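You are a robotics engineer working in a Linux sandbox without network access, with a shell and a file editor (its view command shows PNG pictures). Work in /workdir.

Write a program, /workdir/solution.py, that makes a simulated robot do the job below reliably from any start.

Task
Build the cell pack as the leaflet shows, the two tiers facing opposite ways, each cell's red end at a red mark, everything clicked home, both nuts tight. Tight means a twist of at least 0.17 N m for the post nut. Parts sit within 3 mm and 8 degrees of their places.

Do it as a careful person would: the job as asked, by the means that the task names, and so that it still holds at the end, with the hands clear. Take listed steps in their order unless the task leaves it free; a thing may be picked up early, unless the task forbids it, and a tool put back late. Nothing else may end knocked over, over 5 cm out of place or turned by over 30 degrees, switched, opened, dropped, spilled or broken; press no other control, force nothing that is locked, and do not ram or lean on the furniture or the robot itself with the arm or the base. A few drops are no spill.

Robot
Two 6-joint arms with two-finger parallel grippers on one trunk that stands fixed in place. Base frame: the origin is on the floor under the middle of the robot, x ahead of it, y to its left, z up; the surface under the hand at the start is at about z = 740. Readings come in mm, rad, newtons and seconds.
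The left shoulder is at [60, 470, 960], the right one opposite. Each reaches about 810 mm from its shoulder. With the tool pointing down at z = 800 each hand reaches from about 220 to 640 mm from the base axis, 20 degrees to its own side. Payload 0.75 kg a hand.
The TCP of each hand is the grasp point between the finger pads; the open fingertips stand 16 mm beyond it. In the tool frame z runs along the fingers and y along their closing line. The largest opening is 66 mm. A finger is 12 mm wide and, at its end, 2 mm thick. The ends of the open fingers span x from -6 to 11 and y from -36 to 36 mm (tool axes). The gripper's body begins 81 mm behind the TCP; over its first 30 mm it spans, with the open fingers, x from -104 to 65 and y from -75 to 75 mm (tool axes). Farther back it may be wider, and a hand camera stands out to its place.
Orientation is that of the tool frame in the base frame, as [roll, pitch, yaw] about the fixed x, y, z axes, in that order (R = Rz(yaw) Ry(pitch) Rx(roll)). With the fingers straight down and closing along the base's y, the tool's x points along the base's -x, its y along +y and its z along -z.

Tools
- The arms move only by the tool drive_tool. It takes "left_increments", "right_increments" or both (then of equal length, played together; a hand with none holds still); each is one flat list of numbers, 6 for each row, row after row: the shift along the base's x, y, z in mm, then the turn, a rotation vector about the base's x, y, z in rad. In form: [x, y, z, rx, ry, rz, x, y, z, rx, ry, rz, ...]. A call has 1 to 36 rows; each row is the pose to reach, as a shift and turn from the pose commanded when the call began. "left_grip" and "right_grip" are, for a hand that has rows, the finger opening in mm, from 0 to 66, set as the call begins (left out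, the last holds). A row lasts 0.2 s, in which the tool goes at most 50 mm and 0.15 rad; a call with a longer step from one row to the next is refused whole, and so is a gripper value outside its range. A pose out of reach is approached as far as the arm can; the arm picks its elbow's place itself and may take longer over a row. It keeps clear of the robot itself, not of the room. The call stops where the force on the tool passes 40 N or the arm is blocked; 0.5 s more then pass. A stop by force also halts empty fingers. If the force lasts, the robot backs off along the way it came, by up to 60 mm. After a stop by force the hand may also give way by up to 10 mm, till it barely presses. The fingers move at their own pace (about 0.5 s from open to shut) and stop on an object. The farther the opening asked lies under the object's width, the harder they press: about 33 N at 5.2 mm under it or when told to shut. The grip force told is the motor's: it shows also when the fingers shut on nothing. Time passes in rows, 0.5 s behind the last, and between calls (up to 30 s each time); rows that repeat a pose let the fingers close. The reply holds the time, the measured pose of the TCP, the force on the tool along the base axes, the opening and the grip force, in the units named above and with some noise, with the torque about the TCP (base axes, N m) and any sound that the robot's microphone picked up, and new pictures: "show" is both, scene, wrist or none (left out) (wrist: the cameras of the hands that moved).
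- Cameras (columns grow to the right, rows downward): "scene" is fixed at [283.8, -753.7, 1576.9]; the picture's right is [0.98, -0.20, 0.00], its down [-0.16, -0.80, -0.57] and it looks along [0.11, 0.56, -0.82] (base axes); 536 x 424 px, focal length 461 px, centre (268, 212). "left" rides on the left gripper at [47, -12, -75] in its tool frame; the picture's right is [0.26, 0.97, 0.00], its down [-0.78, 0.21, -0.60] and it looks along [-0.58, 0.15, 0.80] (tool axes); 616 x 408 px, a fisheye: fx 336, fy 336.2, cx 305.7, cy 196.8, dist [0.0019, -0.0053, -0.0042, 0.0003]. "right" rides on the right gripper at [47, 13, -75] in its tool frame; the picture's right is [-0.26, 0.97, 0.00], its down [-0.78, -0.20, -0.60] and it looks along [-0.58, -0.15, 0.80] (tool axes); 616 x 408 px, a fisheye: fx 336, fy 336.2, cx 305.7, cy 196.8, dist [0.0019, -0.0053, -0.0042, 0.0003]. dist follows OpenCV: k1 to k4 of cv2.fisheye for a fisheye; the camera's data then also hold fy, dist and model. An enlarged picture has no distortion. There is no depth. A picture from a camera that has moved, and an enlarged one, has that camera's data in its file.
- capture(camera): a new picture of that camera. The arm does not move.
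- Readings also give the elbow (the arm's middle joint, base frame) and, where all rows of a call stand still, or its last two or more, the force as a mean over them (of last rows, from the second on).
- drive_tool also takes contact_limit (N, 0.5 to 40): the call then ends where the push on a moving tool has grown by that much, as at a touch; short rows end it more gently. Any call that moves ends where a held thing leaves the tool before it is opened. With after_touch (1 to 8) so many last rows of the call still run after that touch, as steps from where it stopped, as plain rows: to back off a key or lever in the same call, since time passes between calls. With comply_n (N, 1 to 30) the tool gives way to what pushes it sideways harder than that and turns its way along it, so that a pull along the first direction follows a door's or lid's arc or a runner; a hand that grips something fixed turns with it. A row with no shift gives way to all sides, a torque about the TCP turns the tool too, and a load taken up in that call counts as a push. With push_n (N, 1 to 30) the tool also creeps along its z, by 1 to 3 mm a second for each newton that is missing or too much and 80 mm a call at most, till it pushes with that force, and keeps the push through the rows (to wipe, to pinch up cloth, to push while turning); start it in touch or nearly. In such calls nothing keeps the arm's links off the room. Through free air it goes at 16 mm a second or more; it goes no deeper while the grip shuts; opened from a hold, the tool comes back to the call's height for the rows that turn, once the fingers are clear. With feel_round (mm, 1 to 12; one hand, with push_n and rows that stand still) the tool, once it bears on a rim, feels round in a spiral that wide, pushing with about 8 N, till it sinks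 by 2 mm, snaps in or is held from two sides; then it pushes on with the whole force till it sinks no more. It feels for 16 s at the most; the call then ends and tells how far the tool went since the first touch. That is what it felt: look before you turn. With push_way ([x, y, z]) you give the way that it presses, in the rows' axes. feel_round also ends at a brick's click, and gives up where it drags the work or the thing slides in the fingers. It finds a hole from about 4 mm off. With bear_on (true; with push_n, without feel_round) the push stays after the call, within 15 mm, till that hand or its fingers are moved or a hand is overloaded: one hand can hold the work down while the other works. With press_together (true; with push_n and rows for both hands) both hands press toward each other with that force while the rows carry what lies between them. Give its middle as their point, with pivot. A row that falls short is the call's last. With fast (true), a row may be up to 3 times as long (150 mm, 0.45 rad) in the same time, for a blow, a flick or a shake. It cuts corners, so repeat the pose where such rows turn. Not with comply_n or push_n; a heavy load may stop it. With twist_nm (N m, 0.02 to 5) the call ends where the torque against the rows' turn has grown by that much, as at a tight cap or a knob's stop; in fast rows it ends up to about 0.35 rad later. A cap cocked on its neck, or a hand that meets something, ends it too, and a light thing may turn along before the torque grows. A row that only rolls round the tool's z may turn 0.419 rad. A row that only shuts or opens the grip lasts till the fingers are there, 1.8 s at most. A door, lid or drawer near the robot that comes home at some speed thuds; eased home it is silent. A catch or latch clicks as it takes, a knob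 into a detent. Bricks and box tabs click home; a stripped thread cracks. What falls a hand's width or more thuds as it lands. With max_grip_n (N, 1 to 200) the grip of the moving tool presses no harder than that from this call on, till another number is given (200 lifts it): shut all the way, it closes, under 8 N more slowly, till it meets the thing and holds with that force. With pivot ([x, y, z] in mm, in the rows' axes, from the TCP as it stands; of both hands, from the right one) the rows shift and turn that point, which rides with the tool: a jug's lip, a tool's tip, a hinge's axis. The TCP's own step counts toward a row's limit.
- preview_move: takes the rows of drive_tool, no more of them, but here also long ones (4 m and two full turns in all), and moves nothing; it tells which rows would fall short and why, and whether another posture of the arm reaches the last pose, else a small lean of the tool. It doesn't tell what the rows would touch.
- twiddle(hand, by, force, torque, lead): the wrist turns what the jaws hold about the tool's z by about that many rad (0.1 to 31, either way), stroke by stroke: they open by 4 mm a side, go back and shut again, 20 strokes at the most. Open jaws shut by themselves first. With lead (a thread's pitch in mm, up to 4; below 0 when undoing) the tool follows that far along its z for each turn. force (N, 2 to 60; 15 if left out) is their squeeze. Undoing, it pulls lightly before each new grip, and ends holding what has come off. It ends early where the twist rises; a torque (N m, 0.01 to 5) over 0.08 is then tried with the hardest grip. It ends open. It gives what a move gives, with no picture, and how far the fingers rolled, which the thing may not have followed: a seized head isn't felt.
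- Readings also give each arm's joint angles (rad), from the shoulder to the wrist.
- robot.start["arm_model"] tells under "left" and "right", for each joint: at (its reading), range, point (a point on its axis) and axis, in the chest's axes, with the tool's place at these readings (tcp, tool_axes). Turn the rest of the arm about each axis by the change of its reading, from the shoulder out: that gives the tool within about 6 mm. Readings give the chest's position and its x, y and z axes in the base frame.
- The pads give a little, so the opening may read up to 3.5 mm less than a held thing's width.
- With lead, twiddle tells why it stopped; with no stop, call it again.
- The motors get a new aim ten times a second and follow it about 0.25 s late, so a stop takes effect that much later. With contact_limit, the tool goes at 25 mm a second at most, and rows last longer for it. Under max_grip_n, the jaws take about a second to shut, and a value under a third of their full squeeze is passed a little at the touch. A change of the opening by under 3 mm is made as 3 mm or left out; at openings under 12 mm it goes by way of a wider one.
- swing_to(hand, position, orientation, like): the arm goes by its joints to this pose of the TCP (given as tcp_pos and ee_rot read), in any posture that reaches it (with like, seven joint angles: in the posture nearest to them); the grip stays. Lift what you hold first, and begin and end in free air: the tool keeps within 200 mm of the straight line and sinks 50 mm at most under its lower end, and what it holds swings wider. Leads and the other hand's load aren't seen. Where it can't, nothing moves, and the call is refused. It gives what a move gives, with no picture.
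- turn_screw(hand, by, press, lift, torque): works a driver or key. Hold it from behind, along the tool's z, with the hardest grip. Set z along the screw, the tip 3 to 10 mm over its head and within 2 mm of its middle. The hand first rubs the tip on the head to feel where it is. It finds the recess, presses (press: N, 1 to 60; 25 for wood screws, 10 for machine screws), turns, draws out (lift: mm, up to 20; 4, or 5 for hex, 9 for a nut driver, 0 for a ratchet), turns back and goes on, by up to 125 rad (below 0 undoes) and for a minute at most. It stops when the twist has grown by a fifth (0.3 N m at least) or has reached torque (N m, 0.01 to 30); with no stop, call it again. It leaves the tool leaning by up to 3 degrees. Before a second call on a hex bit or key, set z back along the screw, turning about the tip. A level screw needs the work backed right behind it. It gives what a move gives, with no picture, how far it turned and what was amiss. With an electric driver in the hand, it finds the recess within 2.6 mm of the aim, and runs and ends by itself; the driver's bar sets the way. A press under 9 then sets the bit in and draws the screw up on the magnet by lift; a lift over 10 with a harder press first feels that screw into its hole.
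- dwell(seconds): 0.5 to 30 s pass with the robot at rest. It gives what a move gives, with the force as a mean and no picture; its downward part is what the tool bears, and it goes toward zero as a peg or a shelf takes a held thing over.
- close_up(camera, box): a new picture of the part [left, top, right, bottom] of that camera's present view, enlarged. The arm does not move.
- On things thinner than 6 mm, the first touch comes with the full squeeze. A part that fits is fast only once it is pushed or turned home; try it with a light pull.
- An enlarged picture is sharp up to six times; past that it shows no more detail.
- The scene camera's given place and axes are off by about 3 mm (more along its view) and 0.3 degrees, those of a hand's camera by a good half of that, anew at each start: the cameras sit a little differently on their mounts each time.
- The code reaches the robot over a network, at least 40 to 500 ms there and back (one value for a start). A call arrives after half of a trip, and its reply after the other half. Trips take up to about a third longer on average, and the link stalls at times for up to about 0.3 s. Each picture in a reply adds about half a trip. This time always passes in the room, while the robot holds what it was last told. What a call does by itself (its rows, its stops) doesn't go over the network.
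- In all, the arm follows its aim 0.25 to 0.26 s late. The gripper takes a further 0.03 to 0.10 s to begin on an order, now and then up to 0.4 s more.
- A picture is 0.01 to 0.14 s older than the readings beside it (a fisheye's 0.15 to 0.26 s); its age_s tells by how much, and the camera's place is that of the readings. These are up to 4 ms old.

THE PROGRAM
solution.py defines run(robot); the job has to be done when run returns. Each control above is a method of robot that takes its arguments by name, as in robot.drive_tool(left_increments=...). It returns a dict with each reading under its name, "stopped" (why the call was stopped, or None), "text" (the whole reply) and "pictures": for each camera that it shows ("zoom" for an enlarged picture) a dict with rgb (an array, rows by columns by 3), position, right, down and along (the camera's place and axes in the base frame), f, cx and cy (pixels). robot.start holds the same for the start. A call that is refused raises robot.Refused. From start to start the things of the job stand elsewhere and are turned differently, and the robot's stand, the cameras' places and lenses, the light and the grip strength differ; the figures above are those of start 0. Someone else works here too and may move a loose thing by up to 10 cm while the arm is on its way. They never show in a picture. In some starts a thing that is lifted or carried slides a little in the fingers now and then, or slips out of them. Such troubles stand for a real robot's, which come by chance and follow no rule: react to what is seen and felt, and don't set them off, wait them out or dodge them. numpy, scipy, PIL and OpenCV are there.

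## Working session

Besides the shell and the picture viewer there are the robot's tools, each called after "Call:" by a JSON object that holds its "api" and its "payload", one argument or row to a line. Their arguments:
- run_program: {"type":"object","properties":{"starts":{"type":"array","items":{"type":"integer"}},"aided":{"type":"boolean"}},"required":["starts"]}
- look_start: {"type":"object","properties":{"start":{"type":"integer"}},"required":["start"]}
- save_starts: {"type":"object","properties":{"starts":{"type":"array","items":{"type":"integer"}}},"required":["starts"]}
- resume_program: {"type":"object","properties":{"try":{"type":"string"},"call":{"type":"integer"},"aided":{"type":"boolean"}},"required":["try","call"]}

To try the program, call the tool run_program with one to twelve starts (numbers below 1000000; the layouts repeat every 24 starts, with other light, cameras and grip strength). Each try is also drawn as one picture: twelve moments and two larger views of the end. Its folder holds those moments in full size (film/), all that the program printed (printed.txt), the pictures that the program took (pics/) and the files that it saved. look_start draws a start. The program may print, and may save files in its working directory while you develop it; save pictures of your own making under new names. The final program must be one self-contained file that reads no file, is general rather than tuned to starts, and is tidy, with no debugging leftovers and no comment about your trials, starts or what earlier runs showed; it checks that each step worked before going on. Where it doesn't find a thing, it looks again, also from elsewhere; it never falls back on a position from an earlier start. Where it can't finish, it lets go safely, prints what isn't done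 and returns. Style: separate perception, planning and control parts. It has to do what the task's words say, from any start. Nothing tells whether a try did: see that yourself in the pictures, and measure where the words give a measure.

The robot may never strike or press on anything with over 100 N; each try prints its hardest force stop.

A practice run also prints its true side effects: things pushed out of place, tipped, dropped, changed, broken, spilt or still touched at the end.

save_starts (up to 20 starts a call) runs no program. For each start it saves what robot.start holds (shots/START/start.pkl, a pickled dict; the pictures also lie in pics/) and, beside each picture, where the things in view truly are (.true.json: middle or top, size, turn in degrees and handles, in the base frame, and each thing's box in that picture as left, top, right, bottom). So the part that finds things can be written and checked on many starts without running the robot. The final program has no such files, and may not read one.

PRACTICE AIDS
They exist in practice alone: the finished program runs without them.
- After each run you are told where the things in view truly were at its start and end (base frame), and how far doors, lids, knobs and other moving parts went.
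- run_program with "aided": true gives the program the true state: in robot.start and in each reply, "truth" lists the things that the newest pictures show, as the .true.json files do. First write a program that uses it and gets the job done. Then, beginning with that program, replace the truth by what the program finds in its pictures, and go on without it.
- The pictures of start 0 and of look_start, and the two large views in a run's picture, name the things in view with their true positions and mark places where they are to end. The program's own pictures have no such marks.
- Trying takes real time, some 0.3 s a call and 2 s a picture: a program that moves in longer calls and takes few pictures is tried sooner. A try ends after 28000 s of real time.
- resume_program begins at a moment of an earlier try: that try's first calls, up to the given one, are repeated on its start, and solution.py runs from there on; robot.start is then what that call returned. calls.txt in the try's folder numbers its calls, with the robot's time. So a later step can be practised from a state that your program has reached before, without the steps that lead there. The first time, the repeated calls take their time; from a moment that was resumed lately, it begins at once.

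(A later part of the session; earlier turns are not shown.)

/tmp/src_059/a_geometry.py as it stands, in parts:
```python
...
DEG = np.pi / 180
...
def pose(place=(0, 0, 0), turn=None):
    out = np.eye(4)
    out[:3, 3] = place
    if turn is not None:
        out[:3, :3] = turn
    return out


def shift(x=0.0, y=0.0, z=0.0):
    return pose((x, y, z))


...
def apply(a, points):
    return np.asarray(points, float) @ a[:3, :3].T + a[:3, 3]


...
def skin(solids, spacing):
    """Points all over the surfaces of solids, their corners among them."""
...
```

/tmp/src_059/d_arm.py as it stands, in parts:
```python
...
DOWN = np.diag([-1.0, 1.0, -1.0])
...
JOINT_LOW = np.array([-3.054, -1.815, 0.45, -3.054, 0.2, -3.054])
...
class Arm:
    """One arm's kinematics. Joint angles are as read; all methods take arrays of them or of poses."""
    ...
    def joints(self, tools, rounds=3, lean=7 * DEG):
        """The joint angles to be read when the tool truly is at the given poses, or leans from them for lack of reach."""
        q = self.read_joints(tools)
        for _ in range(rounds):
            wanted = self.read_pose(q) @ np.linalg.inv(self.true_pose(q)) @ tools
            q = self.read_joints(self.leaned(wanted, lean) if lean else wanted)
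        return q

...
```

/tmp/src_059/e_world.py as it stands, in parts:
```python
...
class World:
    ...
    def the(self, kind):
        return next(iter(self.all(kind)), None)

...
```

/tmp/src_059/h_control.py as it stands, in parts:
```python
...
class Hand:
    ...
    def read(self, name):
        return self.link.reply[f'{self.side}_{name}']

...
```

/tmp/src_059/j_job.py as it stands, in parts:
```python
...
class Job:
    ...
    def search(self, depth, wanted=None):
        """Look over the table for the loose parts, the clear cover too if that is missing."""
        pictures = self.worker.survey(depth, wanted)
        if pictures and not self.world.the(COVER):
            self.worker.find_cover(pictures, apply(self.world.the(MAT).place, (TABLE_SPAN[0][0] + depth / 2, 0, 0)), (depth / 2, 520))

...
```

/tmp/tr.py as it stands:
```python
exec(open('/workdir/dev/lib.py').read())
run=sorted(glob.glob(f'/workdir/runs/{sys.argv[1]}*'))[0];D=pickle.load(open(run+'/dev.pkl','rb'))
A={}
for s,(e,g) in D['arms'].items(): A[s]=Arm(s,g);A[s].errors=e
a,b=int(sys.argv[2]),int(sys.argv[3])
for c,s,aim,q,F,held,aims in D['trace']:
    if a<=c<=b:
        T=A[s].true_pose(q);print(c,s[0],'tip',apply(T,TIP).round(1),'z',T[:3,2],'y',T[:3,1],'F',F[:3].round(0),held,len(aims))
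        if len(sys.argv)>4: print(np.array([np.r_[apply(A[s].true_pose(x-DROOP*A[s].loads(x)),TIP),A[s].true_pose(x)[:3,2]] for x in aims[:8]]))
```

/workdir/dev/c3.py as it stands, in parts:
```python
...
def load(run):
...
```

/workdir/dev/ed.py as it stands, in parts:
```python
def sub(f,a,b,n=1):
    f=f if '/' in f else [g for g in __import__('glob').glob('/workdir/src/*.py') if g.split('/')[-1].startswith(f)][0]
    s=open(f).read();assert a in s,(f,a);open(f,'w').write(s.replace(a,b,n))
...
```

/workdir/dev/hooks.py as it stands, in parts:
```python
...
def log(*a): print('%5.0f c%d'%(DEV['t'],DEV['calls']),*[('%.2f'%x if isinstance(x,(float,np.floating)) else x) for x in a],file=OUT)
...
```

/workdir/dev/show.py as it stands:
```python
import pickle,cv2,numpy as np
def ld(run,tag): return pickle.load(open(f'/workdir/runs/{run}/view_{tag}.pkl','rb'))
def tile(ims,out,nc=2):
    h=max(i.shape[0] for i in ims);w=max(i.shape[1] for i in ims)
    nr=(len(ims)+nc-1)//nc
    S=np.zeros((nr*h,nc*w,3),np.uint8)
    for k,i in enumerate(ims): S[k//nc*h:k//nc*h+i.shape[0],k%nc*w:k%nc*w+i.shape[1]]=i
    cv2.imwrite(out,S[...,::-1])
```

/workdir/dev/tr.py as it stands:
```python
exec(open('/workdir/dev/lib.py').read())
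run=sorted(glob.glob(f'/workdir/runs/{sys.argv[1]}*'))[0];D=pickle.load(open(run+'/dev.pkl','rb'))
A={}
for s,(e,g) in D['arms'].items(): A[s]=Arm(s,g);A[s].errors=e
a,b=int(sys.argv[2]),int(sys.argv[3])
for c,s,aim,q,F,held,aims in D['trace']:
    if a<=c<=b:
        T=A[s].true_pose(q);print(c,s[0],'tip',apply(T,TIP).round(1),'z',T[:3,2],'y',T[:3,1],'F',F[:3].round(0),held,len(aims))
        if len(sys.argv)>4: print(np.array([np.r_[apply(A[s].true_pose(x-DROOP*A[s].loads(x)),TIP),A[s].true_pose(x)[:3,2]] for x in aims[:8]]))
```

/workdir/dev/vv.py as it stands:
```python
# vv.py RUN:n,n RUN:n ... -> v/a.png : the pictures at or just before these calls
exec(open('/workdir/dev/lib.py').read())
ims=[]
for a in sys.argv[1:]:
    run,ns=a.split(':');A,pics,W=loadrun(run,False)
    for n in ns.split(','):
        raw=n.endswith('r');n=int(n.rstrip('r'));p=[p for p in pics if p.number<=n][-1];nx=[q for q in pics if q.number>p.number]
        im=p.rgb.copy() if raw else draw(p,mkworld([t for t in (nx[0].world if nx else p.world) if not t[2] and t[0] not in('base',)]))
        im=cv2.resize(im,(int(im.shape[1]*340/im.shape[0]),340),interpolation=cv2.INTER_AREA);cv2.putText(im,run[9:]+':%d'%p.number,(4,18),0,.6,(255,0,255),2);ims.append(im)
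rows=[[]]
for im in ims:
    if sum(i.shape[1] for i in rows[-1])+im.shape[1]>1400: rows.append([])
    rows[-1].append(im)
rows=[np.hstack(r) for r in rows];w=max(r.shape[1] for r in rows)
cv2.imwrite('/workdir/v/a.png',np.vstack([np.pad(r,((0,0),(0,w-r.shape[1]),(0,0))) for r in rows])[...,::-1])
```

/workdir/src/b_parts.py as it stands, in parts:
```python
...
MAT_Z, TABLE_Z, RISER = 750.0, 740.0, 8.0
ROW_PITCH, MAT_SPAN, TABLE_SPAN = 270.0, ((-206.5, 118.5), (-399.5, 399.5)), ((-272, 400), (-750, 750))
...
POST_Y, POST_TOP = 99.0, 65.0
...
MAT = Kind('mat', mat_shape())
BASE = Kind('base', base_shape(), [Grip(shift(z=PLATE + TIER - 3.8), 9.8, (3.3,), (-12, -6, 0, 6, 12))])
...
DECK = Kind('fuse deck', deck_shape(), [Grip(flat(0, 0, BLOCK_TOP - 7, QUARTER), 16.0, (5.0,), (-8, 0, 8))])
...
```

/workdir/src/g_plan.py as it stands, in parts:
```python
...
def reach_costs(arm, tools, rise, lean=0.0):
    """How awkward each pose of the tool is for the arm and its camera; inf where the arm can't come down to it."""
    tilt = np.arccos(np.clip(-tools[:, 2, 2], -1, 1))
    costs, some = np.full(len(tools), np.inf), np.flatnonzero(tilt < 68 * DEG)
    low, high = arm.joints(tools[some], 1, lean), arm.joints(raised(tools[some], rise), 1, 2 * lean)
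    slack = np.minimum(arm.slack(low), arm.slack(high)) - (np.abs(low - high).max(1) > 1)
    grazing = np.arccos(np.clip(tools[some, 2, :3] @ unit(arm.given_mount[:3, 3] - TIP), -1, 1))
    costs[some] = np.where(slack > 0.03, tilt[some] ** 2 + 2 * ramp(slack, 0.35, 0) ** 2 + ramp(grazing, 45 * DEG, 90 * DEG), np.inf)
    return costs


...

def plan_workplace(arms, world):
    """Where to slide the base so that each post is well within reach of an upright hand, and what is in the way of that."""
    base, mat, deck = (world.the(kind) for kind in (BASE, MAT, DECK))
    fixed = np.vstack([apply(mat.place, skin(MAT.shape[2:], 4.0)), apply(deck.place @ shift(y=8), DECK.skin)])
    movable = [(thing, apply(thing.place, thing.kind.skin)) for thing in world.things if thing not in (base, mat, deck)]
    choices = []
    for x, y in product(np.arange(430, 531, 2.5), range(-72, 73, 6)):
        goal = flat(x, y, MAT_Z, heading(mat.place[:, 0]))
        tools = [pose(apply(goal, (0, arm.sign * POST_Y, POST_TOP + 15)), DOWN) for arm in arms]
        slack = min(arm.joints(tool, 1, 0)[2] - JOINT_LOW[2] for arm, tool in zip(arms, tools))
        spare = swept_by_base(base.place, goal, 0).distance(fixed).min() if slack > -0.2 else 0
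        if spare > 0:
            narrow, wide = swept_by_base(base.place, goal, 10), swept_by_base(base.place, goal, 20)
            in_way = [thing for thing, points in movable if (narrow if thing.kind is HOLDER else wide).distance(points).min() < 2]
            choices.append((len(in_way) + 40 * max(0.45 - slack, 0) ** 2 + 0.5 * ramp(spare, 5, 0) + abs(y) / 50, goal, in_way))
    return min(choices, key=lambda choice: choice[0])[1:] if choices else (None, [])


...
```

```bash
cd /workdir; sed -n 180,215p runs/059_start143/log.txt | cut -c1-200; echo ...; sed -n 262,290p runs/059_start143/log.txt | cut -c1-200; python3 dev/tr.py 059_start143 484 498 | cut -c1-200
```

```text
  851 c476   sink 5.29 [ 0.04  0.64 -4.77] F [-10.1, 12.0, 0.1]
  855 c478   held 0.91 352 [ 0.11  0.01 -0.05  0.03  0.13  0.11]
  855 c478   enter upper holder [0. 0.] [0.57 0.45] aside 0.7 
  858 c480   press 6 [ 0.04  0.01 -0.21] from [0.35 0.05 0.51] tilt8 [ 2. -2.  9.]
  858 c480   let go upper holder 10.10
  859 c481   released uppe(474 6 781 y-179 e0) in pack [  0.04   0.01  29.69  -0.19   0.09 179.8 ] gap 23.10
  868 c487   pack True [ 0.29 -0.14  0.05  0.09 -0.15 -0.24] [473.8    6.22 749.86]
  870 c488   seated upper holder 0.94 809 [-0.09 -0.08  0.01  0.02  0.12  0.05]
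  870 c488 == checkpoint upper holder
  870 c488 approach l cell(332 186 749 y91 e65) cost 2.20 tilts 7 9 w 18.30 30.30 to upper cell 6
  877 c492   measure cell 0.95 245 [-0.11  0.03  0.21  0.32 -2.64  0.16]
  877 c492   seen [-0.02 -0.57 -0.19 -2.23  1.53  0.13] ok
  882 c495   grasp miss [-0.37  0.85 -0.91  0.06 -0.02 -0.01] gap 16.90 33.10
  884 c496 STOPPED drive_tool stopped in row 4 (left hand): the held thing left the tool; the commanded pose is now the measured one
  884 c496   let go cell 0.00
  884 c496 FAILED the cell slipped out of the fingers
  885 c497   text ['heard: thud']
  893 c502   pack True [ 0.22  0.3  -0.04  0.01 -0.1   0.06] [474.02   6.52 749.82]
  893 c502 !! look_for cell(332 185 770 y91 e92)
  915 c511 approach l cell(419 173 759 y1 e81) cost 2.19 tilts 7 9 w 18.30 30.30 to upper cell 6
  920 c515   measure cell 0.94 235 [ 0.06  0.04 -0.01  2.87  0.04 -0.  ]
  920 c515   seen [ 0.1  -0.02 -0.44  7.96  2.48  0.4 ] ok
  925 c518   grasp miss [-1.27 -0.01 -0.32  0.01  0.25  0.03] gap 17.00 32.50
  938 c525   held 0.93 154 [-0.96  0.35 -0.02 -0.01 -0.27  0.01]
  940 c526   pack True [-0.07 -0.05 -0.19 -0.    0.16 -0.02] [473.95   6.47 749.63]
  943 c528   align 1.76 -> 0.51 in 1, above 8.9
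  945 c529   sink 15.93 [ -2.83   3.13 -16.41] F [2.9, -2.7, 4.1]
  946 c530   enter upper cell 6 [0. 0.] [12.13 12.06] aside 0.3 
  946 c530   let go cell 16.90
  948 c531   released cell(480 80 804 y-178 e94) in pack [  -0.07   73.37   54.04    0.09    0.21 -179.78] gap 21.80
  953 c535   align 1.63 -> 0.51 in 1, above 7.4
  954 c536   sink 9.37 [-0.61  1.62 -8.9 ] F [-5.4, 5.9, 2.8]
  958 c538   text ['heard: snap']
  959 c539   press 11 [-0.86  1.27  0.54] from [ 0.49  0.78 10.97] tilt8 [ 1. -0. 13.]
  961 c541 == checkpoint upper cell 6
  961 c541 approach l cell(333 10 748 y120 e42) cost 1.14 tilts 14 15 w 18.30 30.30 to upper cell 5
...
 1105 c631 == checkpoint upper cell 2
 1105 c631 approach r cell(448 -189 759 y-170 e60) cost 2.13 tilts 9 21 w 18.30 30.30 to upper cell 3
 1109 c635   measure cell 0.88 210 [ 0.   -0.33  0.51  2.36 -0.64 -0.23]
 1109 c635   seen [ 0.08  0.11  0.59  7.63  0.46 -0.79] ok
 1114 c638   grasp miss [-0.12  0.19 -0.72 -0.2  -0.21  0.05] gap 16.90 32.70
 1121 c644   held 0.82 140 [-0.09 -0.08  1.16  0.07 -3.12 -0.18]
 1122 c645   pack True [-0.3   0.09  0.02  0.26  0.03 -0.23] [472.38   6.   749.93]
 1126 c647   align 1.77 -> 0.91 in 1, above 9.1
 1128 c648   sink 16.11 [ -1.14  -2.19 -15.52] F [-1.6, -1.9, 3.9]
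 1129 c649   enter upper cell 3 [0. 0.] [13.61 13.73] aside 1.2 
 1129 c649   let go cell 16.90
 1130 c650   released cell(481 -15 805 y-178 e100) in pack [   0.11  -20.6    55.62   -0.17   -0.59 -179.84] gap 21.80
 1136 c655   pack True [ 0.13  0.02 -0.14 -0.23 -0.01  0.09] [472.51   6.02 749.79]
 1140 c657   align 1.47 -> 0.43 in 1, above 5.5
 1141 c658   sink 7.48 [-1.01 -0.14 -6.86] F [2.5, 3.3, 4.6]
 1146 c661   text ['heard: snap']
 1147 c662   press 16 [-2.19 -0.96 -0.09] from [-0.38  0.49 11.12] tilt23 [ 9. 10. 17.]
 1150 c664 == checkpoint upper cell 3
 1150 c664 !! survey 0 380
 1238 c709   unsteady 2
 1262 c722   unsteady 2
 1297 c739   surveyed 22 22
 1297 c739 FAILED no cell is to be seen
 1311 c747   pack True [ 0.02 -0.3  -0.17  0.33 -0.02  0.18] [472.54   5.72 749.62]
 1311 c747 !! survey 0 380
 1386 c787   unsteady 3
 1468 c827   surveyed 24 22
 1468 c827 FAILED no cell is to be seen
 1482 c835   pack True [-0.12  0.07 -0.04 -0.03  0.01  0.02] [472.42   5.79 749.57]
484 l tip [430.3  15.3 834.6] z [ 0.3  -0.17 -0.94] y [ 0.03  0.98 -0.17] F [ 12. -16.  -3.] None 16
486 l tip [430.6  15.4 835. ] z [ 0.3  -0.18 -0.94] y [ 0.03  0.98 -0.17] F [ 3. -4.  0.] None 1
487 l tip [430.6  15.3 835.1] z [ 0.3  -0.18 -0.94] y [ 0.03  0.98 -0.17] F [ 2. -2.  1.] None 1
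488 l tip [430.6  15.3 835.1] z [ 0.3  -0.18 -0.94] y [ 0.03  0.98 -0.18] F [ 2. -2. -0.] None 1
489 l tip [330.8 194.2 780.5] z [-0.02 -0.13 -0.99] y [-1.   -0.02  0.02] F [ 7. -6. -5.] None 16
491 l tip [331.5 194.5 780.7] z [-0.02 -0.13 -0.99] y [-1.   -0.03  0.02] F [ 3. -2. -1.] None 1
493 l tip [331.3 194.4 780.9] z [-0.02 -0.13 -0.99] y [-1.   -0.03  0.02] F [-3.  3. -2.] None 1
494 l tip [331.1 194.5 744.7] z [-0.05 -0.17 -0.99] y [-1.   -0.02  0.05] F [ 1. -1.  5.] None 9
495 l tip [331.  194.5 744.5] z [-0.05 -0.17 -0.99] y [-1.   -0.02  0.05] F [-5.  3.  4.] None 1
498 l tip [332.  193.4 800.4] z [-0.04 -0.17 -0.98] y [-1.   -0.02  0.05] F [-1.  0. -9.] None 5
```

```bash
cd /workdir; sed -n 22,75p runs/059_start143/log.txt | cut -c1-420 | grep -v "held\|sink\|let go\|measure"; grep -c "released cell(3[0-4]" runs/05[0-9]*/log.txt | grep -v ":0"
```

```text
  247 c124   surveyed 20 22
  247 c124   covers ['0.42(479 -112 760)', '0.36(471 -109 770)', '0.32(458 -124 790)', '0.21(377 256 760)']
  266 c128   open side 0.11
  275 c133   open side 0.04
  275 c133 == checkpoint looked
  275 c133 fuse(584 -308 760 y1 e0) base(580 -38 759 y1 e0) uppe(576 233 751 y-179 e0) mat(536 -38 745 y1 e0) cell(434 212 759 y-179 e45) cell(386 340 759 y-166 e29) cell(487 233 759 y83 e33) cell(419 173 759 y0 e59) cell(332 186 749 y91 e65) plug(354 89 748 y111 e13) cell(456 42 759 y156 e43) nut(410 -78 763 y0 e20) cell(448 -189 759 y-170 e60) cell(425 -252 759 y-0 e47) cell(425 -291 759 y-0 e35) gree(511 -255 754 
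  275 c133 approach l cell(456 42 759 y156 e43) cost 0.69 tilts 9 8 w 18.30 30.30 to [329.68  12.56 749.19]
  290 c139   seen [ 0.27 -0.05 -0.98  0.23 -0.06  0.07] ok
  295 c142   grasp miss [ 0.22 -0.15  0.13  0.03 -0.08 -0.2 ] gap 16.90 33.20
  308 c152   released cell(332 8 748 y120 e43) in pack [-251.52   56.58   -2.27    0.95   -0.54  119.42] gap 29.90
  311 c154 approach r nut(410 -78 763 y0 e29) cost 0.81 tilts 2 0 w 22.50 34.50 to [342. -72. 740.]
  324 c160   seen [ 0.29 -1.07  0.01 -2.37 -0.41 -0.21] ok
  330 c163   grasp miss [-0.28 -0.58 -1.9  -0.24  0.07  0.27] gap 22.00 33.20
  347 c173   released nut(341 -73 755 y-0 e23) in pack [-240.2   -32.16   -7.24   -0.14    0.35   -0.86] gap 35.00
  350 c175 approach r cove(478 -111 762 y-128 e0) cost 1.40 tilts 8 8 w 40.20 52.20 to [ 431.41 -514.05  750.  ]
  358 c179   seen [ 3.21  0.34  2.63 -6.47 -7.92 -0.32] ok
  364 c182   grasp miss [-0.98  0.08 -1.8  -0.25 -0.    0.15] gap 41.70 12.60
  379 c191 FAILED the cover slipped out of the fingers
  389 c198   pack True [ 0.22 -0.27 -0.17  0.07 -0.12  0.03] [580.55 -38.12 749.83]
  389 c198 !! look_for cove(410 -503 748 y60 e0)
  408 c207   covers ['0.68(413 -506 750)', '0.35(405 -502 760)', '0.30(429 -481 780)', '0.29(398 -533 780)']
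  422 c212   open side 0.11
  431 c217   open side -0.07
  438 c221   open side 0.24
  446 c225   open side -0.05
  446 c225 approach r base(581 -38 758 y1 e0) cost 1.73 tilts 38 38 w 9.80 21.80 to [475.   0. 750.]
  457 c229   seen [-0.29  0.39 -0.13  0.02  0.13  0.02] ok
  465 c232   grasp miss [ 0.15 -0.09 -0.09 -0.04  0.07 -0.06] gap 9.80 32.70
  479 c239   released base(466 8 759 y2 e0) in pack [0. 0. 0. 0. 0. 0.] gap 21.80
  482 c242   pack False [0. 0. 0. 0. 0. 0.] [466.39   7.7  750.29]
  482 c242   pack True [ 7.38  0.11 -0.69 -0.36 -0.55 -0.46] [473.77   7.81 749.59]
  482 c242 == checkpoint near
  482 c242 approach l cell(386 340 759 y-166 e29) cost 2.58 tilts 15 18 w 18.30 30.30 to lower cell 6
  496 c248   seen [ 0.41  0.76 -0.45 -0.79 -1.    0.38] ok
  501 c251   grasp miss [-0.81  0.53 -0.77 -0.01  0.09  0.07] gap 16.90 33.00
runs/050_start83/log.txt:1
runs/050_start84/log.txt:1
runs/050_start85/log.txt:2
runs/051_start107/log.txt:1
runs/051_start109/log.txt:1
runs/051_start119/log.txt:1
runs/058_start131/log.txt:1
runs/059_start133/log.txt:1
runs/059_start143/log.txt:1
```

```bash
cd /workdir; cat > dev/slips.py <<'E'
import re,glob
n=0;g=0
for f in sorted(glob.glob('runs/0[45]*/log.txt')):
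    L=open(f).read().splitlines()
    g+=sum('grasp miss' in l for l in L)
    for i,l in enumerate(L):
        if 'cell slipped' in l:
            a=[x for x in L[:i] if 'approach' in x][-1];gm=[x for x in L[:i] if 'grasp miss' in x][-1]
            lf=[x for x in L[i:i+14] if 'look_for' in x]
            dc=int(re.search(r'c(\d+)',l)[1])-int(re.search(r'c(\d+)',gm)[1])
            print(f[5:17],re.search(r'cell\(.*?\)',a)[0],'dc',dc,lf and re.search(r'cell\(.*?\)',lf[0]) and re.search(r'cell\(.*?\)',lf[0])[0]);n+=1
print(n,g)
E
python3 dev/slips.py
```

```text
041_start1/l cell(379 418 759 y-179 e54) dc 1 []
041_start1/l cell(379 418 759 y-179 e54) dc 2 []
041_start1/l cell(379 418 759 y-179 e54) dc 3 []
041_start1/l cell(379 418 759 y-179 e54) dc 4 []
041_start1/l cell(379 418 759 y-179 e54) dc 5 []
041_start1/l cell(379 418 759 y-179 e54) dc 6 []
041_start6/l cell(334 -165 749 y-99 e36) dc 3 []
041_start6/l cell(334 -165 749 y-99 e36) dc 4 []
041_start6/l cell(334 -165 749 y-99 e36) dc 5 []
041_start6/l cell(334 -165 749 y-99 e36) dc 6 []
041_start6/l cell(334 -165 749 y-99 e36) dc 7 []
041_start6/l cell(334 -165 749 y-99 e36) dc 8 []
043_start12/ cell(425 -392 759 y1 e30) dc 3 cell(490 -293 794 y-2 e34)
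043_start17/ cell(310 -454 756 y6 e27) dc 4 cell(312 -447 800 y7 e78)
043_start17/ cell(376 -361 759 y2 e67) dc 3 cell(440 -255 792 y0 e66)
043_start17/ cell(417 -304 759 y0 e40) dc 1 cell(418 -305 779 y-1 e96)
045_start40/ cell(442 -331 759 y-180 e80) dc 1 cell(442 -331 780 y-180 e63)
047_start55/ cell(421 -428 760 y-97 e50) dc 3 cell(484 -320 785 y-68 e96)
047_start55/ cell(418 -275 759 y180 e31) dc 1 cell(419 -274 780 y180 e100)
047_start61/ cell(443 313 748 y180 e72) dc 3 cell(472 267 782 y137 e77)
047_start64/ cell(507 -501 759 y-74 e46) dc 3 cell(551 -403 800 y-56 e96)
047_start64/ cell(350 54 749 y91 e61) dc 3 cell(348 43 785 y69 e93)
047_start67/ cell(433 260 759 y-86 e52) dc 3 cell(480 150 803 y159 e104)
050_start72/ cell(449 185 759 y90 e33) dc 3 cell(466 109 830 y51 e98)
050_start78/ cell(344 169 749 y74 e60) dc 3 cell(374 133 785 y13 e60)
051_start102 cell(424 -279 759 y177 e74) dc 3 cell(449 -213 784 y-138 e98)
051_start102 cell(335 -166 749 y-99 e44) dc 3 cell(351 -141 791 y-52 e101)
051_start102 cell(410 -164 759 y-1 e88) dc 1 cell(413 -164 781 y-1 e98)
051_start96/ cell(367 -406 759 y0 e60) dc 1 cell(366 -408 779 y-0 e59)
051_start96/ cell(386 134 759 y-180 e71) dc 3 cell(464 73 830 y-179 e85)
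058_start129 cell(380 -295 759 y1 e81) dc 3 cell(448 -235 789 y69 e96)
059_start137 cell(435 -283 759 y10 e68) dc 3 cell(468 -210 795 y73 e102)
059_start138 cell(369 -303 759 y179 e59) dc 3 cell(393 -275 781 y-158 e96)
059_start140 cell(300 -422 754 y2 e35) dc 3 cell(412 -316 787 y-5 e60)
059_start140 cell(447 -298 759 y-95 e70) dc 3 cell(471 -181 791 y-56 e97)
059_start141 cell(319 337 761 y-174 e99) dc 3 cell(366 288 804 y147 e96)
059_start141 cell(370 -209 759 y1 e33) dc 3 cell(414 -172 795 y66 e90)
059_start141 cell(463 -201 759 y86 e78) dc 3 cell(474 -100 838 y141 e62)
059_start141 cell(384 292 759 y180 e68) dc 3 cell(465 118 836 y-179 e68)
059_start142 cell(465 280 759 y-109 e79) dc 3 cell(459 234 790 y158 e98)
059_start143 cell(332 186 749 y91 e65) dc 1 cell(332 185 770 y91 e92)
41 2699
```

```bash
cd /workdir; sed -n 215,262p runs/059_start143/log.txt | cut -c1-170 | grep -v "sink\|align\|let go\|pack True"; python3 dev/vv.py 059_start143:655r,747r,835r,1034r
```

```text
  961 c541 approach l cell(333 10 748 y120 e42) cost 1.14 tilts 14 15 w 18.30 30.30 to upper cell 5
  968 c545   measure cell 0.93 257 [-0.01  0.16  0.16 -1.06  1.6   0.06]
  968 c545   seen [ 0.76 -0.97  0.07 -1.48  1.03 -0.09] ok
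  973 c548   grasp miss [ 0.16  0.58 -1.29  0.25 -0.12  0.07] gap 16.90 33.30
  982 c554   held 0.91 207 [-0.31  0.34 -0.07 -0.41 -0.08  0.1 ]
  989 c559   enter upper cell 5 [0. 0.] [13.04 13.06] aside 0.7 
  990 c560   released cell(481 55 805 y-179 e81) in pack [ -0.58  46.9   55.     0.04   0.03 179.96] gap 21.80
 1000 c567   text ['heard: snap']
 1001 c568   press 6 [-1.2  -0.04  1.15] from [-0.48  1.23 11.71] tilt15 [ 3. -4. 10.]
 1003 c570 == checkpoint upper cell 5
 1003 c570 approach r cell(331 -288 749 y-39 e47) cost 2.42 tilts 15 16 w 18.30 30.30 to upper cell 1
 1014 c576   measure cell 0.97 236 [ 0.21  0.28  0.8  -7.56  6.58  0.01]
 1014 c576   seen [-1.1  -0.22  0.41 -9.08  9.15 -0.7 ] ok
 1019 c579   grasp miss [-1.67 -0.92 -1.   -0.06  0.43  0.07] gap 16.90 32.80
 1034 c586   held 0.87 162 [-1.08 -0.24  0.75 -0.14 -0.53  0.41]
 1042 c591   enter upper cell 1 [0. 0.] [12.77 12.62] aside 1.2 
 1043 c592   released cell(483 -66 805 y-179 e98) in pack [  0.13 -74.55  54.65  -0.21   0.06 179.76] gap 21.80
 1053 c599   text ['heard: snap']
 1055 c600   press 11 [-0.1  -2.14  0.35] from [ 1.15 -0.95 11.36] tilt8 [ 5.  4. 15.]
 1057 c602 == checkpoint upper cell 1
 1057 c602 approach r cell(425 -252 759 y1 e83) cost 1.17 tilts 15 15 w 18.30 30.30 to upper cell 2
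 1066 c607   measure cell 0.94 219 [ -0.02   0.18   1.2  -16.25  -1.04   0.25]
 1066 c607   seen [ -0.62  -0.37   1.13 -21.18  -0.25  -0.12] ok
 1071 c610   grasp miss [-0.86  0.28 -0.56 -0.09 -0.03  0.26] gap 16.90 33.10
 1085 c617   held 0.80 144 [-0.26 -0.11  0.15 -0.   -0.37  0.06]
 1092 c621   enter upper cell 2 [0. 0.] [14.27 14.28] aside 1.0 
 1093 c622   released cell(482 -39 806 y-178 e96) in pack [   0.02  -45.57   56.23   -0.01   -0.02 -179.85] gap 21.80
 1101 c628   text ['heard: snap']
 1102 c629   press 11 [-1.54 -0.39 -0.51] from [-1.12 -0.57 11.12] tilt15 [-4. -6. 13.]
 1105 c631 == checkpoint upper cell 2
```

View /workdir/v/a.png

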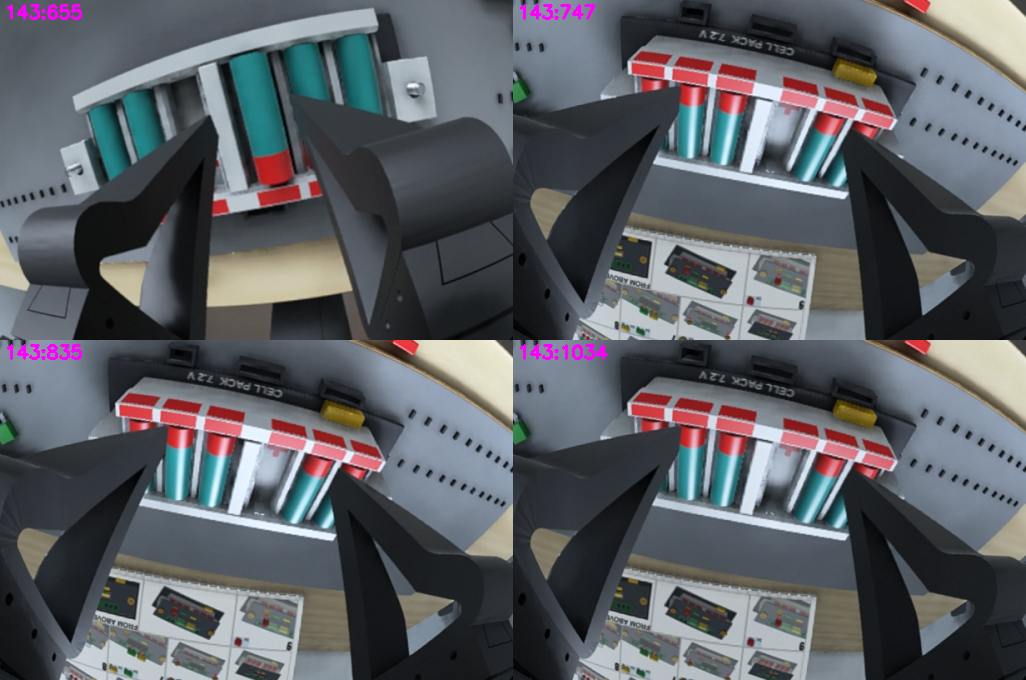

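```bash
cd /workdir; n=$(grep -n "checkpoint yellow fuse" runs/059_start132/log.txt | cut -d: -f1); sed -n "$n,\$p" runs/059_start132/log.txt | cut -c1-170 | grep -v "sink\|align\|let go\|pack True\|measure" | head -120
```

```text
 2032 c1043 == checkpoint yellow fuse
 2032 c1043 approach r gree(363 -234 750 y-52 e55) cost 3.15 tilts 18 8 w 28.80 40.80 to [ 406.9  -168.    754.45]
 2042 c1047   seen [ 1.07 -0.05  1.82 -0.32  0.84 -0.78] ok
 2048 c1050   grasp miss [-0.64 -1.78  0.6  -0.27  0.07  0.12] gap 27.80 33.10
 2057 c1056   held 0.96 196 [-0.47  0.03 -1.11  1.7  -1.75 -0.35]
 2065 c1060   released gree(393 -170 755 y-90 e52) in pack [-106.79 -176.88    4.27  125.89    1.57 -127.03] gap 40.90
 2068 c1062 approach r gree(393 -170 755 y-90 e52) cost 3.50 tilts 44 45 w 28.80 40.80 to green fuse
 2074 c1066   seen [ 0.05  0.25  0.06  0.03 -0.27 -0.34] ok
 2081 c1069   grasp miss [0.09 1.43 0.04 0.22 0.04 0.01] gap 27.80 32.80
 2096 c1076   held 1.00 64 [ 0.32 -0.15 -0.06  0.2   0.01  0.16]
 2102 c1080   held 0.99 62 [-0.12 -0.04  0.03 -0.02 -0.36 -0.  ]
 2113 c1086   press 3 [-0.21  0.31  1.13] from [ 0.03 -0.45  2.92] tilt45 [-5. -9.  6.]
 2116 c1089   held 1.00 64 [ 1.45  1.03 -3.44  0.09  0.23 -0.08]
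 2116 c1089   enter green fuse [0. 0.] [11.06 11.09] aside 0.6 !!
 2121 c1093   held 0.98 59 [-0.03 -0.1   0.15 -0.36  0.11 -0.18]
 2127 c1097   held 0.99 61 [-0.01  0.09 -0.11  0.28 -0.14  0.25]
 2152 c1112   press 3 [ 0.94 -0.6   4.66] from [ 1.38 -0.24  6.29] tilt45 [3. 6. 8.]
 2164 c1113 STOPPED drive_tool stopped in row 2 (right hand): it sank and bears again, or is held from two sides; the commanded pose is now t
 2164 c1113   text ['the right tool went since the first touch: [0.5, -0.1, -2.4]']
 2165 c1114   !feel [ 0.38  0.09 -2.6   0.93 -2.69 -0.08]
 2166 c1116   held 0.80 84 [-0.11  0.7  -3.3   0.24 -4.76 -0.18]
 2166 c1116   enter green fuse [0. 0.] [11.14 11.36] aside 1.0 !!
 2171 c1120   held 0.91 59 [0.59 0.02 0.21 0.08 2.1  0.28]
 2184 c1128   unsteady 3
 2184 c1129   held 0.98 62 [-0.09 -0.11  0.12 -0.2  -0.1  -0.04]
 2188 c1132   unsteady 3
 2204 c1141   press 3 [ 3.57  2.62 10.89] from [ 2.41  1.88 10.8 ] tilt48 [ 8. 15. 13.]
 2223 c1142   text ['the right tool went since the first touch: [0.8, 4.0, -2.8]']
 2224 c1143   !feel [ 4.52  6.8  -3.56  0.91 -2.26 -2.36]
 2225 c1145   held 0.92 58 [0.08 0.19 0.11 0.14 0.36 0.05]
 2225 c1145   enter green fuse [0. 0.] [14.16 14.58] aside 13.3 !!
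 2230 c1149   held 0.79 77 [-0.36 -0.02 -0.11 -0.08 -1.22 -0.13]
 2236 c1153   held 0.98 63 [ 0.26 -0.11  0.09 -0.09  0.89  0.07]
 2254 c1163   press 3 [ 1.41 -0.25  8.14] from [ 1.16 -0.25  8.91] tilt48 [ 2.  9. 14.]
 2270 c1164 STOPPED drive_tool stopped in row 2 (right hand): it sank and bears again, or is held from two sides; the commanded pose is now t
 2270 c1164   text ['the right tool went since the first touch: [-3.0, -1.2, -4.8]']
 2271 c1165   !feel [-2.06 -1.31 -4.96  1.82 -5.7  -0.72]
 2272 c1167   held 0.91 61 [-1.5  -0.32 -0.51  0.31 -5.98 -0.43]
 2272 c1167   enter green fuse [-0.57 -0.56] [ 9.71 10.14] aside 1.4 !!
 2277 c1171   held 0.84 96 [0.82 0.19 0.31 0.19 3.07 0.29]
 2283 c1175   held 0.87 63 [-0.19 -0.28  0.19 -0.54 -0.36 -0.35]
 2300 c1185   press 3 [ 2.5  -0.53  5.69] from [1.07 0.32 8.37] tilt51 [ 3. 10. 12.]
 2319 c1186   text ['the right tool went since the first touch: [-3.7, 0.8, -3.5]']
 2320 c1187   !feel [-3.03  0.88 -3.72  0.53 -5.37 -2.81]
 2321 c1189   held 0.90 61 [-1.41 -0.2  -0.49  1.09 -6.16 -1.58]
 2321 c1189   enter green fuse [-0.57 -0.56] [8.8 8.8] aside 1.1 !!
 2325 c1191 FAILED the green fuse does not go into its place
 2341 c1199   held 0.84 102 [ 1.09 -0.05  0.42  0.56  4.92  0.72]
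 2349 c1203   released gree(458 -155 758 y-90 e62) in pack [ -43.18 -161.6     7.4   126.34    1.62 -126.12] gap 40.80
 2365 c1210 approach r gree(458 -155 758 y-90 e62) cost 3.51 tilts 45 45 w 28.80 40.80 to green fuse
 2380 c1216   seen [ 4.26 -0.94 -3.19  0.52 -0.01 -0.08] ok
 2387 c1219   grasp miss [ 0.52 -0.57  0.37  0.04 -0.23 -0.03] gap 27.80 33.00
 2402 c1226   held 0.98 246 [ 2.37 -0.09  1.81  0.13  0.81 -0.17]
 2407 c1230   held 0.95 234 [-0.02 -0.    0.03 -0.05 -0.26 -0.02]
 2430 c1245   press 3 [-0.28  0.41  1.23] from [-0.14  0.15  3.04] tilt45 [1. 5. 9.]
 2433 c1248   held 0.97 176 [ 0.17 -0.07 -0.15  0.11 -0.16 -0.16]
 2433 c1248   enter green fuse [0. 0.] [7.05 7.04] aside 0.5 
 2446 c1258   held 0.95 155 [ 0.52 -0.42  0.38  0.8   0.51 -1.19]
 2446 c1258   !deepened [-0.2  -0.04 17.47] -> [-1.56 -0.15 13.33] gap 27.80
 2457 c1263   text ['heard: snap']
 2458 c1264   press 26 [-1.23 -0.19  0.31] from [0.11 0.34 6.58] tilt46 [ 0. -9. 26.]
 2460 c1265   released gree(514 -14 833 y89 e50) in pack [ -1.08 -19.36  71.81   0.69   0.73   0.09] gap 40.60
 2463 c1267 == checkpoint green fuse
 2463 c1267 approach l cove(371 -50 762 y-118 e0) cost 4.78 tilts 40 45 w 40.20 52.20 to [330.  200.1 780. ]
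 2478 c1273   seen [-0.22 -2.14 -0.84  0.51 -0.35 -0.04] ok
 2487 c1278   grasp miss [ 0.29 -0.64 -1.66  0.1  -0.25 -0.11] gap 39.10 12.40
 2500 c1284   held 0.74 80 [-0.76  0.21 -0.25 -1.5  -0.03  1.77]
 2508 c1288   released cove(327 182 781 y-26 e0) in pack [-193.34  192.7    31.56   90.76    1.85   -0.37] gap 51.80
 2511 c1290 approach l cove(327 182 781 y-26 e0) cost 2.03 tilts 1 0 w 40.20 52.20 to [330.  159.9 780. ]
 2522 c1295   seen [-0.16 -0.28 -0.22 -1.06 -1.12 -0.32] ok
 2529 c1298   grasp miss [-0.29  0.67 -1.31  0.31  0.01 -0.2 ] gap 39.00 12.80
 2543 c1305   held 0.86 113 [-0.04  0.08 -0.48  1.35  0.12  0.89]
 2552 c1309   released cove(330 181 780 y-48 e0) in pack [-189.54  151.39   30.68    0.5  -125.35 -127.25] gap 51.80
 2555 c1311 approach l cove(330 181 780 y-48 e0) cost 2.66 tilts 67 23 w 20.00 32.00 to cover
 2568 c1316   seen [ 1.55 -0.2   2.1  -1.77 -0.45  0.91] REPLAN
 2568 c1316 approach l cove(331 181 782 y79 e0) cost 2.03 tilts 1 0 w 20.00 32.00 to [330.  159.9 780. ]
 2579 c1320   seen [ 0.3  -0.09 -0.98  0.67  0.86  1.37] ok
 2587 c1323   grasp miss [ 0.9   0.83 -0.54  0.05  0.11 -0.17] gap 20.20 12.50
 2594 c1329   held 0.61 83 [ 0.74 -0.37 -0.14 -1.69 -0.02  1.24]
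 2601 c1333   released cove(330 183 779 y-39 e0) in pack [-189.33  153.43   29.96    0.69 -125.94 -126.98] gap 32.20
 2605 c1335 approach l cove(330 183 779 y-39 e0) cost 2.67 tilts 67 23 w 20.00 32.00 to cover
 2611 c1339   seen [ 0.29  0.03  3.71 -1.78 -0.14  0.21] REPLAN
 2611 c1339 approach l cove(330 183 783 y79 e0) cost 2.03 tilts 1 0 w 20.00 32.00 to [330.  159.9 780. ]
 2623 c1343   seen [ 0.11 -0.83 -1.44  1.09  0.72 -0.05] ok
 2631 c1346   grasp miss [-1.14  0.8  -2.42  0.02  0.16 -0.1 ] gap 20.20 12.90
 2638 c1352   held 0.68 86 [ 0.53 -0.94  0.02  0.85 -0.73 -0.01]
 2646 c1356   released cove(329 182 780 y-35 e0) in pack [-190.05  151.91   30.35    0.3  -125.71 -127.03] gap 32.20
 2649 c1358 approach l cove(329 182 780 y-35 e0) cost 2.67 tilts 67 23 w 20.00 32.00 to cover
 2657 c1362   unsteady 2
 2657 c1363   seen [-1.02  0.39  2.32 -1.41 -0.27 -2.17] REPLAN
 2657 c1363 approach l cove(329 182 782 y65 e0) cost 2.03 tilts 1 0 w 20.00 32.00 to [330.  159.9 780. ]
 2668 c1367   seen [ 0.31  1.46 -3.73 -0.34  0.5   3.94] ok
 2676 c1370   grasp miss [ 0.23  0.41 -1.73  0.    0.15  0.02] gap 20.20 12.00
 2682 c1376   held 0.63 65 [-0.23 -0.04 -0.22  0.95  1.86  0.08]
 2690 c1380   released cove(327 180 779 y-30 e0) in pack [-191.41  150.62   29.01    1.18 -125.5  -126.58] gap 32.20
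 2693 c1382 approach l cove(327 180 779 y-30 e0) cost 2.76 tilts 67 23 w 20.00 32.00 to cover
 2700 c1386   seen [-1.01 -0.52  3.16 -1.1  -0.41 -2.84] REPLAN
 2700 c1386 approach l cove(327 180 781 y72 e0) cost 2.03 tilts 1 0 w 20.00 32.00 to [330.  159.9 780. ]
 2711 c1390   seen [ 0.26  0.93 -1.87 -0.51  0.86  2.16] ok
 2719 c1393   grasp miss [-0.37  1.75 -2.04 -0.02  0.21 -0.03] gap 20.20 12.30
 2726 c1399   held 0.55 77 [ 1.31 -0.54 -0.28 -1.9  -1.13 -0.42]
 2734 c1403   released cove(329 182 778 y-50 e0) in pack [-190.21  152.37   28.67    0.7  -125.19 -127.21] gap 32.20
 2737 c1405 FAILED the cover cannot be brought to its place
 2748 c1411 approach l cove(329 182 778 y-50 e0) cost 2.68 tilts 67 23 w 20.00 32.00 to cover
 2756 c1415   seen [-1.06 -1.05  2.04 -0.69  1.43 -2.05] ok
 2764 c1418   grasp miss [ 2.3  -1.06 -0.18 -0.42 -0.38  0.16] gap 20.20 12.80
 2779 c1425   held 0.87 76 [-0.4   0.04 -0.34  0.94 -0.46 -0.51]
 2785 c1429   held 0.93 82 [ 0.   -0.02 -0.04 -0.06  0.07  0.01]
 2812 c1448   held 0.87 91 [-0.66  0.41 -0.09  0.04  0.38 -0.91]
 2812 c1448   enter cover [0. 0.] [1.   1.27] aside 1.7 
 2814 c1449   released cove(516 5 829 y89 e0) in pack [ 1.16  0.13 58.73  0.2   0.35  0.81] gap 32.20
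 2836 c1461   text ['heard: snap']
 2838 c1462   press 21 [-0.77  0.7   0.92] from [ 0.27 -0.42  2.09] tilt23 [ 5. -5. 19.]
 2841 c1464 == checkpoint cover
 2841 c1464 approach r plug(339 -131 745 y-177 e26) cost 2.78 tilts 31 60 w 16.80 28.80 to plug
 2855 c1470   seen [-0.15  0.39 -0.58  1.52  1.56 -2.41] ok
 2861 c1473   grasp miss [ 1.32  0.33 -0.53 -0.1   0.07 -0.1 ] gap 15.80 32.80
 2879 c1480   held 1.00 113 [-0.29  0.01 -0.35 -0.11 -0.46 -0.17]
 2885 c1484   held 0.97 109 [-0.09 -0.04  0.1  -0.09 -0.25 -0.08]
 2910 c1500   press 3 [-0.12 -0.22  3.87] from [ 0.2  -0.21  4.16] tilt60 [-0.  1.  9.]
```

```bash
cd /workdir; grep -n "cove\|FAILED\|open side" runs/059_start140/log.txt | cut -c1-170 | head -50
```

```text
21:  246 c122   covers ['0.50(416 -77 760)', '0.44(407 -78 770)', '0.31(408 -98 790)', '0.22(501 -612 780)']
22:  266 c126   measure cover 0.83 218 [ 0.08 -0.53  1.62  0.1  -1.4   1.72]
23:  266 c126   open side -0.08
25:  277 c132   measure cover 0.90 179 [-0.09  0.11 -3.63  1.88 -4.21 -1.47]
26:  277 c132   open side -0.12
28:  277 c132 fuse(534 -328 760 y1 e0) base(529 -57 759 y1 e0) uppe(524 213 751 y-179 e0) mat(485 -58 745 y1 e0) cell(341 326 759 y-0 e32) cell(365 229 759 y1 e33) cell(3
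37:  317 c154 approach r cove(416 -77 760 y94 e0) cost 0.70 tilts 6 0 w 40.20 52.20 to [ 302.1 -204.   750. ]
38:  332 c160   measure cover 0.55 107 [  1.06   0.19  10.11   1.23 -20.33   1.36]
40:  341 c166 FAILED the fingers did not get hold of the cover
44:  372 c176   measure cover 0.49 118 [ 1.81 -1.16  7.97  3.29 -6.19 -3.04]
45:  372 c176 !! look_for cove(422 -77 769 y93 e0)
47:  391 c186   covers ['0.47(422 -72 760)', '0.40(413 -74 770)', '0.27(416 -93 790)', '0.20(402 -35 790)']
48:  400 c190   measure cover 0.92 220 [ 0.32  0.14 -0.13  0.17 -1.63  1.9 ]
49:  400 c190   open side -0.01
50:  409 c195   measure cover 0.85 143 [-1.08 -0.34 -0.43 -1.56  2.51  0.75]
51:  409 c195   open side -0.06
52:  416 c199   measure cover 0.78 202 [ 1.29 -0.13  1.43  1.13 -1.07 -1.07]
53:  416 c199   open side -0.03
54:  424 c203   measure cover 0.94 170 [-0.86  0.29 -0.86 -0.59  1.34  0.49]
55:  424 c203   open side -0.06
56:  424 c203 !! shoved cove(419 -77 763 y96 e0) True cove(421 -72 760 y96 e0)
57:  424 c203 FAILED the cover is not where it was
59:  436 c210 approach r cove(421 -72 760 y96 e0) cost 0.69 tilts 1 0 w 40.20 52.20 to [ 302.1 -204.   750. ]
60:  446 c214   measure cover 0.68 170 [ 0.37 -1.68  1.3   3.91 -3.85 -0.88]
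65:  465 c226   let go cover 38.20
66:  466 c227   released cove(279 -208 748 y-90 e0) in pack [-233.2  -146.79   -1.72 -125.94    2.15  128.29] gap 52.20
138:  742 c385 FAILED the cell slipped out of the fingers
163:  849 c445 FAILED the cell slipped out of the fingers
454: 1998 c1158 approach l cove(279 -208 748 y-90 e0) cost 8.87 tilts 46 45 w 40.20 52.20 to [264.59 -85.95 780.  ]
455: 2012 c1162   measure cover 0.50 65 [-4.18 17.27  3.38 -4.59 -0.53 -1.9 ]
456: 2012 c1162 !! clarify cove(279 -208 748 y-90 e0)
457: 2025 c1168   measure cover 0.72 113 [ 0.82  2.46 -0.17  1.46 -2.56 -1.09]
459: 2025 c1168 approach r cove(280 -205 747 y-91 e0) cost 9.04 tilts 37 52 w 40.20 52.20 to [282.  -75.9 780. ]
460: 2036 c1172   measure cover 0.76 142 [2.7  0.53 1.71 2.98 0.08 2.26]
465: 2057 c1184   let go cover 40.00
466: 2058 c1185   released cove(281 -97 780 y42 e0) in pack [-179.7   -79.68   30.49   89.49    0.34   -0.39] gap 52.00
467: 2060 c1187 approach r cove(281 -97 780 y42 e0) cost 1.86 tilts 45 45 w 20.00 32.00 to [294. -72. 740.]
468: 2071 c1191   measure cover 0.87 76 [ 1.12  2.73  1.2   4.21 -1.5   1.64]
474: 2099 c1205   let go cover 20.00
475: 2100 c1206   released cove(291 -73 758 y90 e0) in pack [-169.78  -75.97  -12.1    -0.07    0.7     0.03] gap 32.00
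476: 2102 c1208 approach l cove(291 -73 758 y90 e0) cost 0.26 tilts 15 15 w 20.00 32.00 to cover
477: 2116 c1214   measure cover 0.95 98 [ 0.32 -0.97 -0.37 -0.05 -0.43 -0.33]
488: 2151 c1242   enter cover [0. 0.] [ 0.54 -0.7 ] aside 0.9 
489: 2151 c1242   let go cover 20.00
490: 2153 c1243   released cove(461 3 827 y91 e0) in pack [ 0.07 -0.22 57.52 -0.92 -1.24  1.29] gap 32.00
496: 2174 c1257 == checkpoint cover
```

```bash
cd /workdir; cat dev/ed.py; cat dev/wp.py | head -20; cat > /tmp/e.py <<'E'
exec(open('/workdir/dev/ed.py').read())
sub('g',"""np.flatnonzero(tilt < 68 * DEG)""","""np.flatnonzero(tilt < 71 * DEG)""")
sub('g','''def plan_workplace(arms, world):
    """Where to slide the base so that each post is well within reach of an upright hand, and what is in the way of that."""
    base, mat, deck = (world.the(kind) for kind in (BASE, MAT, DECK))
    fixed = np.vstack([apply(mat.place, skin(MAT.shape[2:], 4.0)), apply(deck.place @ shift(y=8), DECK.skin)])
    movable = [(thing, apply(thing.place, thing.kind.skin)) for thing in world.things if thing not in (base, mat, deck)]
''','''def post_slack(arms, pack):
    """By how much the elbows are still bent when an upright hand is over each post of the pack at a pose."""
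    return min(arm.joints(pose(apply(pack, (0, arm.sign * POST_Y, POST_TOP + 15)), DOWN), 1, 0)[2] - JOINT_LOW[2] for arm in arms)


def plan_workplace(arms, world):
    """Where to slide the base so that each post is well within reach of an upright hand, and what is in the way of that."""
    base, mat, deck = (world.the(kind) for kind in (BASE, MAT, DECK))
    riser = deck.place if deck.loose else mat.place @ shift(y=-ROW_PITCH, z=RISER)
    fixed = np.vstack([apply(mat.place, skin(MAT.shape[2:], 4.0)), apply(riser @ shift(y=8), DECK.skin)])
    movable = [(thing, apply(thing.place, thing.kind.skin)) for thing in world.things if thing.loose and thing not in (base, mat, deck)]
''')
sub('g','''        tools = [pose(apply(goal, (0, arm.sign * POST_Y, POST_TOP + 15)), DOWN) for arm in arms]
        slack = min(arm.joints(tool, 1, 0)[2] - JOINT_LOW[2] for arm, tool in zip(arms, tools))
''','''        slack = post_slack(arms, goal)
''')
E
python3 /tmp/e.py; cat > dev/ps.py <<'E'
exec(open('/workdir/dev/lib.py').read())
for run in sorted(glob.glob('/workdir/runs/05[01789]*')):
    try: C=pickle.load(open(run+'/ck.pkl','rb'))
    except: continue
    out=[]
    for n in ('near','fuse deck','left nut','right nut'):
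        if n not in C: continue
        d=C[n];A=[]
        for s,v in d['hands'].items(): a=Arm(s,v['arm'][0]);a.errors=v['arm'][1];A.append(a)
        b=[t['place'] for k,t in d['things'] if k=='base'][0];out.append('%.2f'%post_slack(A,b))
    print(run[-8:],*out,end=' | ')
E
python3 dev/ps.py
```

```text
def sub(f,a,b,n=1):
    f=f if '/' in f else [g for g in __import__('glob').glob('/workdir/src/*.py') if g.split('/')[-1].startswith(f)][0]
    s=open(f).read();assert a in s,(f,a);open(f,'w').write(s.replace(a,b,n))
def cut(f,a,b,new):
    "replace from the text a up to (not including) the text b; b None = end"
    f=f if '/' in f else [g for g in __import__('glob').glob('/workdir/src/*.py') if g.split('/')[-1].startswith(f)][0]
    s=open(f).read();i=s.index(a);j=len(s) if b is None else s.index(b,i+1);open(f,'w').write(s[:i]+new+s[j:])
exec(open('/workdir/dev/lib.py').read())
import time
def ckworld(run,name):
    d=pickle.load(open(f'/workdir/runs/{run}/ck.pkl','rb'))[name];w=World();w.unseen=[];arms=[]
    for n,t in d['things']: x=w.add(KINDS[n],None);x.__dict__.update(t,kind=KINDS[n],seat=t['seat'] and SEATS[t['seat']])
    for s,v in d['hands'].items(): a=Arm(s,v['arm'][0]);a.errors=v['arm'][1];arms.append(a)
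    return w,arms
if __name__=='__main__':
  for run in sorted(glob.glob('/workdir/runs/04[23]_start*')):
    run=run.split('/')[-1];w,arms=ckworld(run,'looked');t=time.time();goal,way=plan_workplace(arms,w)
    slack=min(a.joints(pose(apply(goal,(0,a.sign*POST_Y,POST_TOP+15)),DOWN),1)[2]-JOINT_LOW[2] for a in arms)
    print(run,'base',w.the(BASE).place[:2,3].round(),'goal',goal[:2,3],'slack %.2f'%slack,[t.kind.name[:4] for t in way],'%.1fs'%(time.time()-t))
_start72 0.29 0.32 0.41 0.41 | _start73 0.24 0.27 0.26 0.35 | _start74 0.54 0.54 0.53 0.53 | _start77 0.46 0.47 0.47 0.49 | _start78 0.55 0.55 0.57 0.59 | _start81 0.30 0.32 0.31 0.30 | _start83 0.23 0.25 0.24 0.25 | _start84 0.13 0.16 0.14 0.16 | _start85 0.22 0.23 0.20 0.22 | _start87 0.53 0.54 0.54 0.56 | _start89 0.51 0.52 0.53 0.55 | _start90 0.68 0.68 0.68 0.67 | start100 0.42 0.42 0.44 0.42 | start102 0.52 | start103 0.35 0.38 0.36 0.39 | start107 0.23 0.23 -0.25 -0.25 | start109 0.23 0.25 0.23 0.27 | start111 0.54 0.55 0.55 0.56 | start116 0.55 0.55 0.56 0.59 | start117 0.42 0.43 0.43 0.50 | start118 0.44 0.45 0.45 0.46 | start119 0.47 0.49 0.48 0.47 | _start96 0.40 0.42 0.39 0.41 | _start99 0.56 0.57 0.56 0.58 | start118 | start120 0.41 0.42 0.41 0.43 | start121 0.30 0.32 0.32 0.43 | start122 0.49 0.50 0.53 0.52 | start123 0.43 0.44 0.43 0.49 | start124 0.55 0.56 0.57 0.57 | start125 0.55 0.56 0.60 0.60 | start126 0.54 0.56 0.56 0.57 | start127 0.32 | start128 0.37 0.38 0.38 0.42 | start129 0.30 0.31 0.30 0.31 | start130 0.45 0.46 0.45 0.47 | start131 0.23 0.25 0.22 0.25 | start132 0.13 0.16 0.14 0.19 | start133 0.22 0.24 0.22 0.21 | start134 0.32 0.34 0.33 0.36 | start135 0.51 0.53 0.52 0.57 | start136 0.08 0.11 -0.25 | start137 0.59 0.59 0.60 0.64 | start138 0.50 0.50 0.50 0.51 | start139 0.36 0.37 0.37 0.37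 | start140 0.54 0.56 0.56 0.59 | start141 0.52 0.52 0.52 0.54 | start142 0.44 0.45 0.45 0.45 | start143 0.47 | 
```

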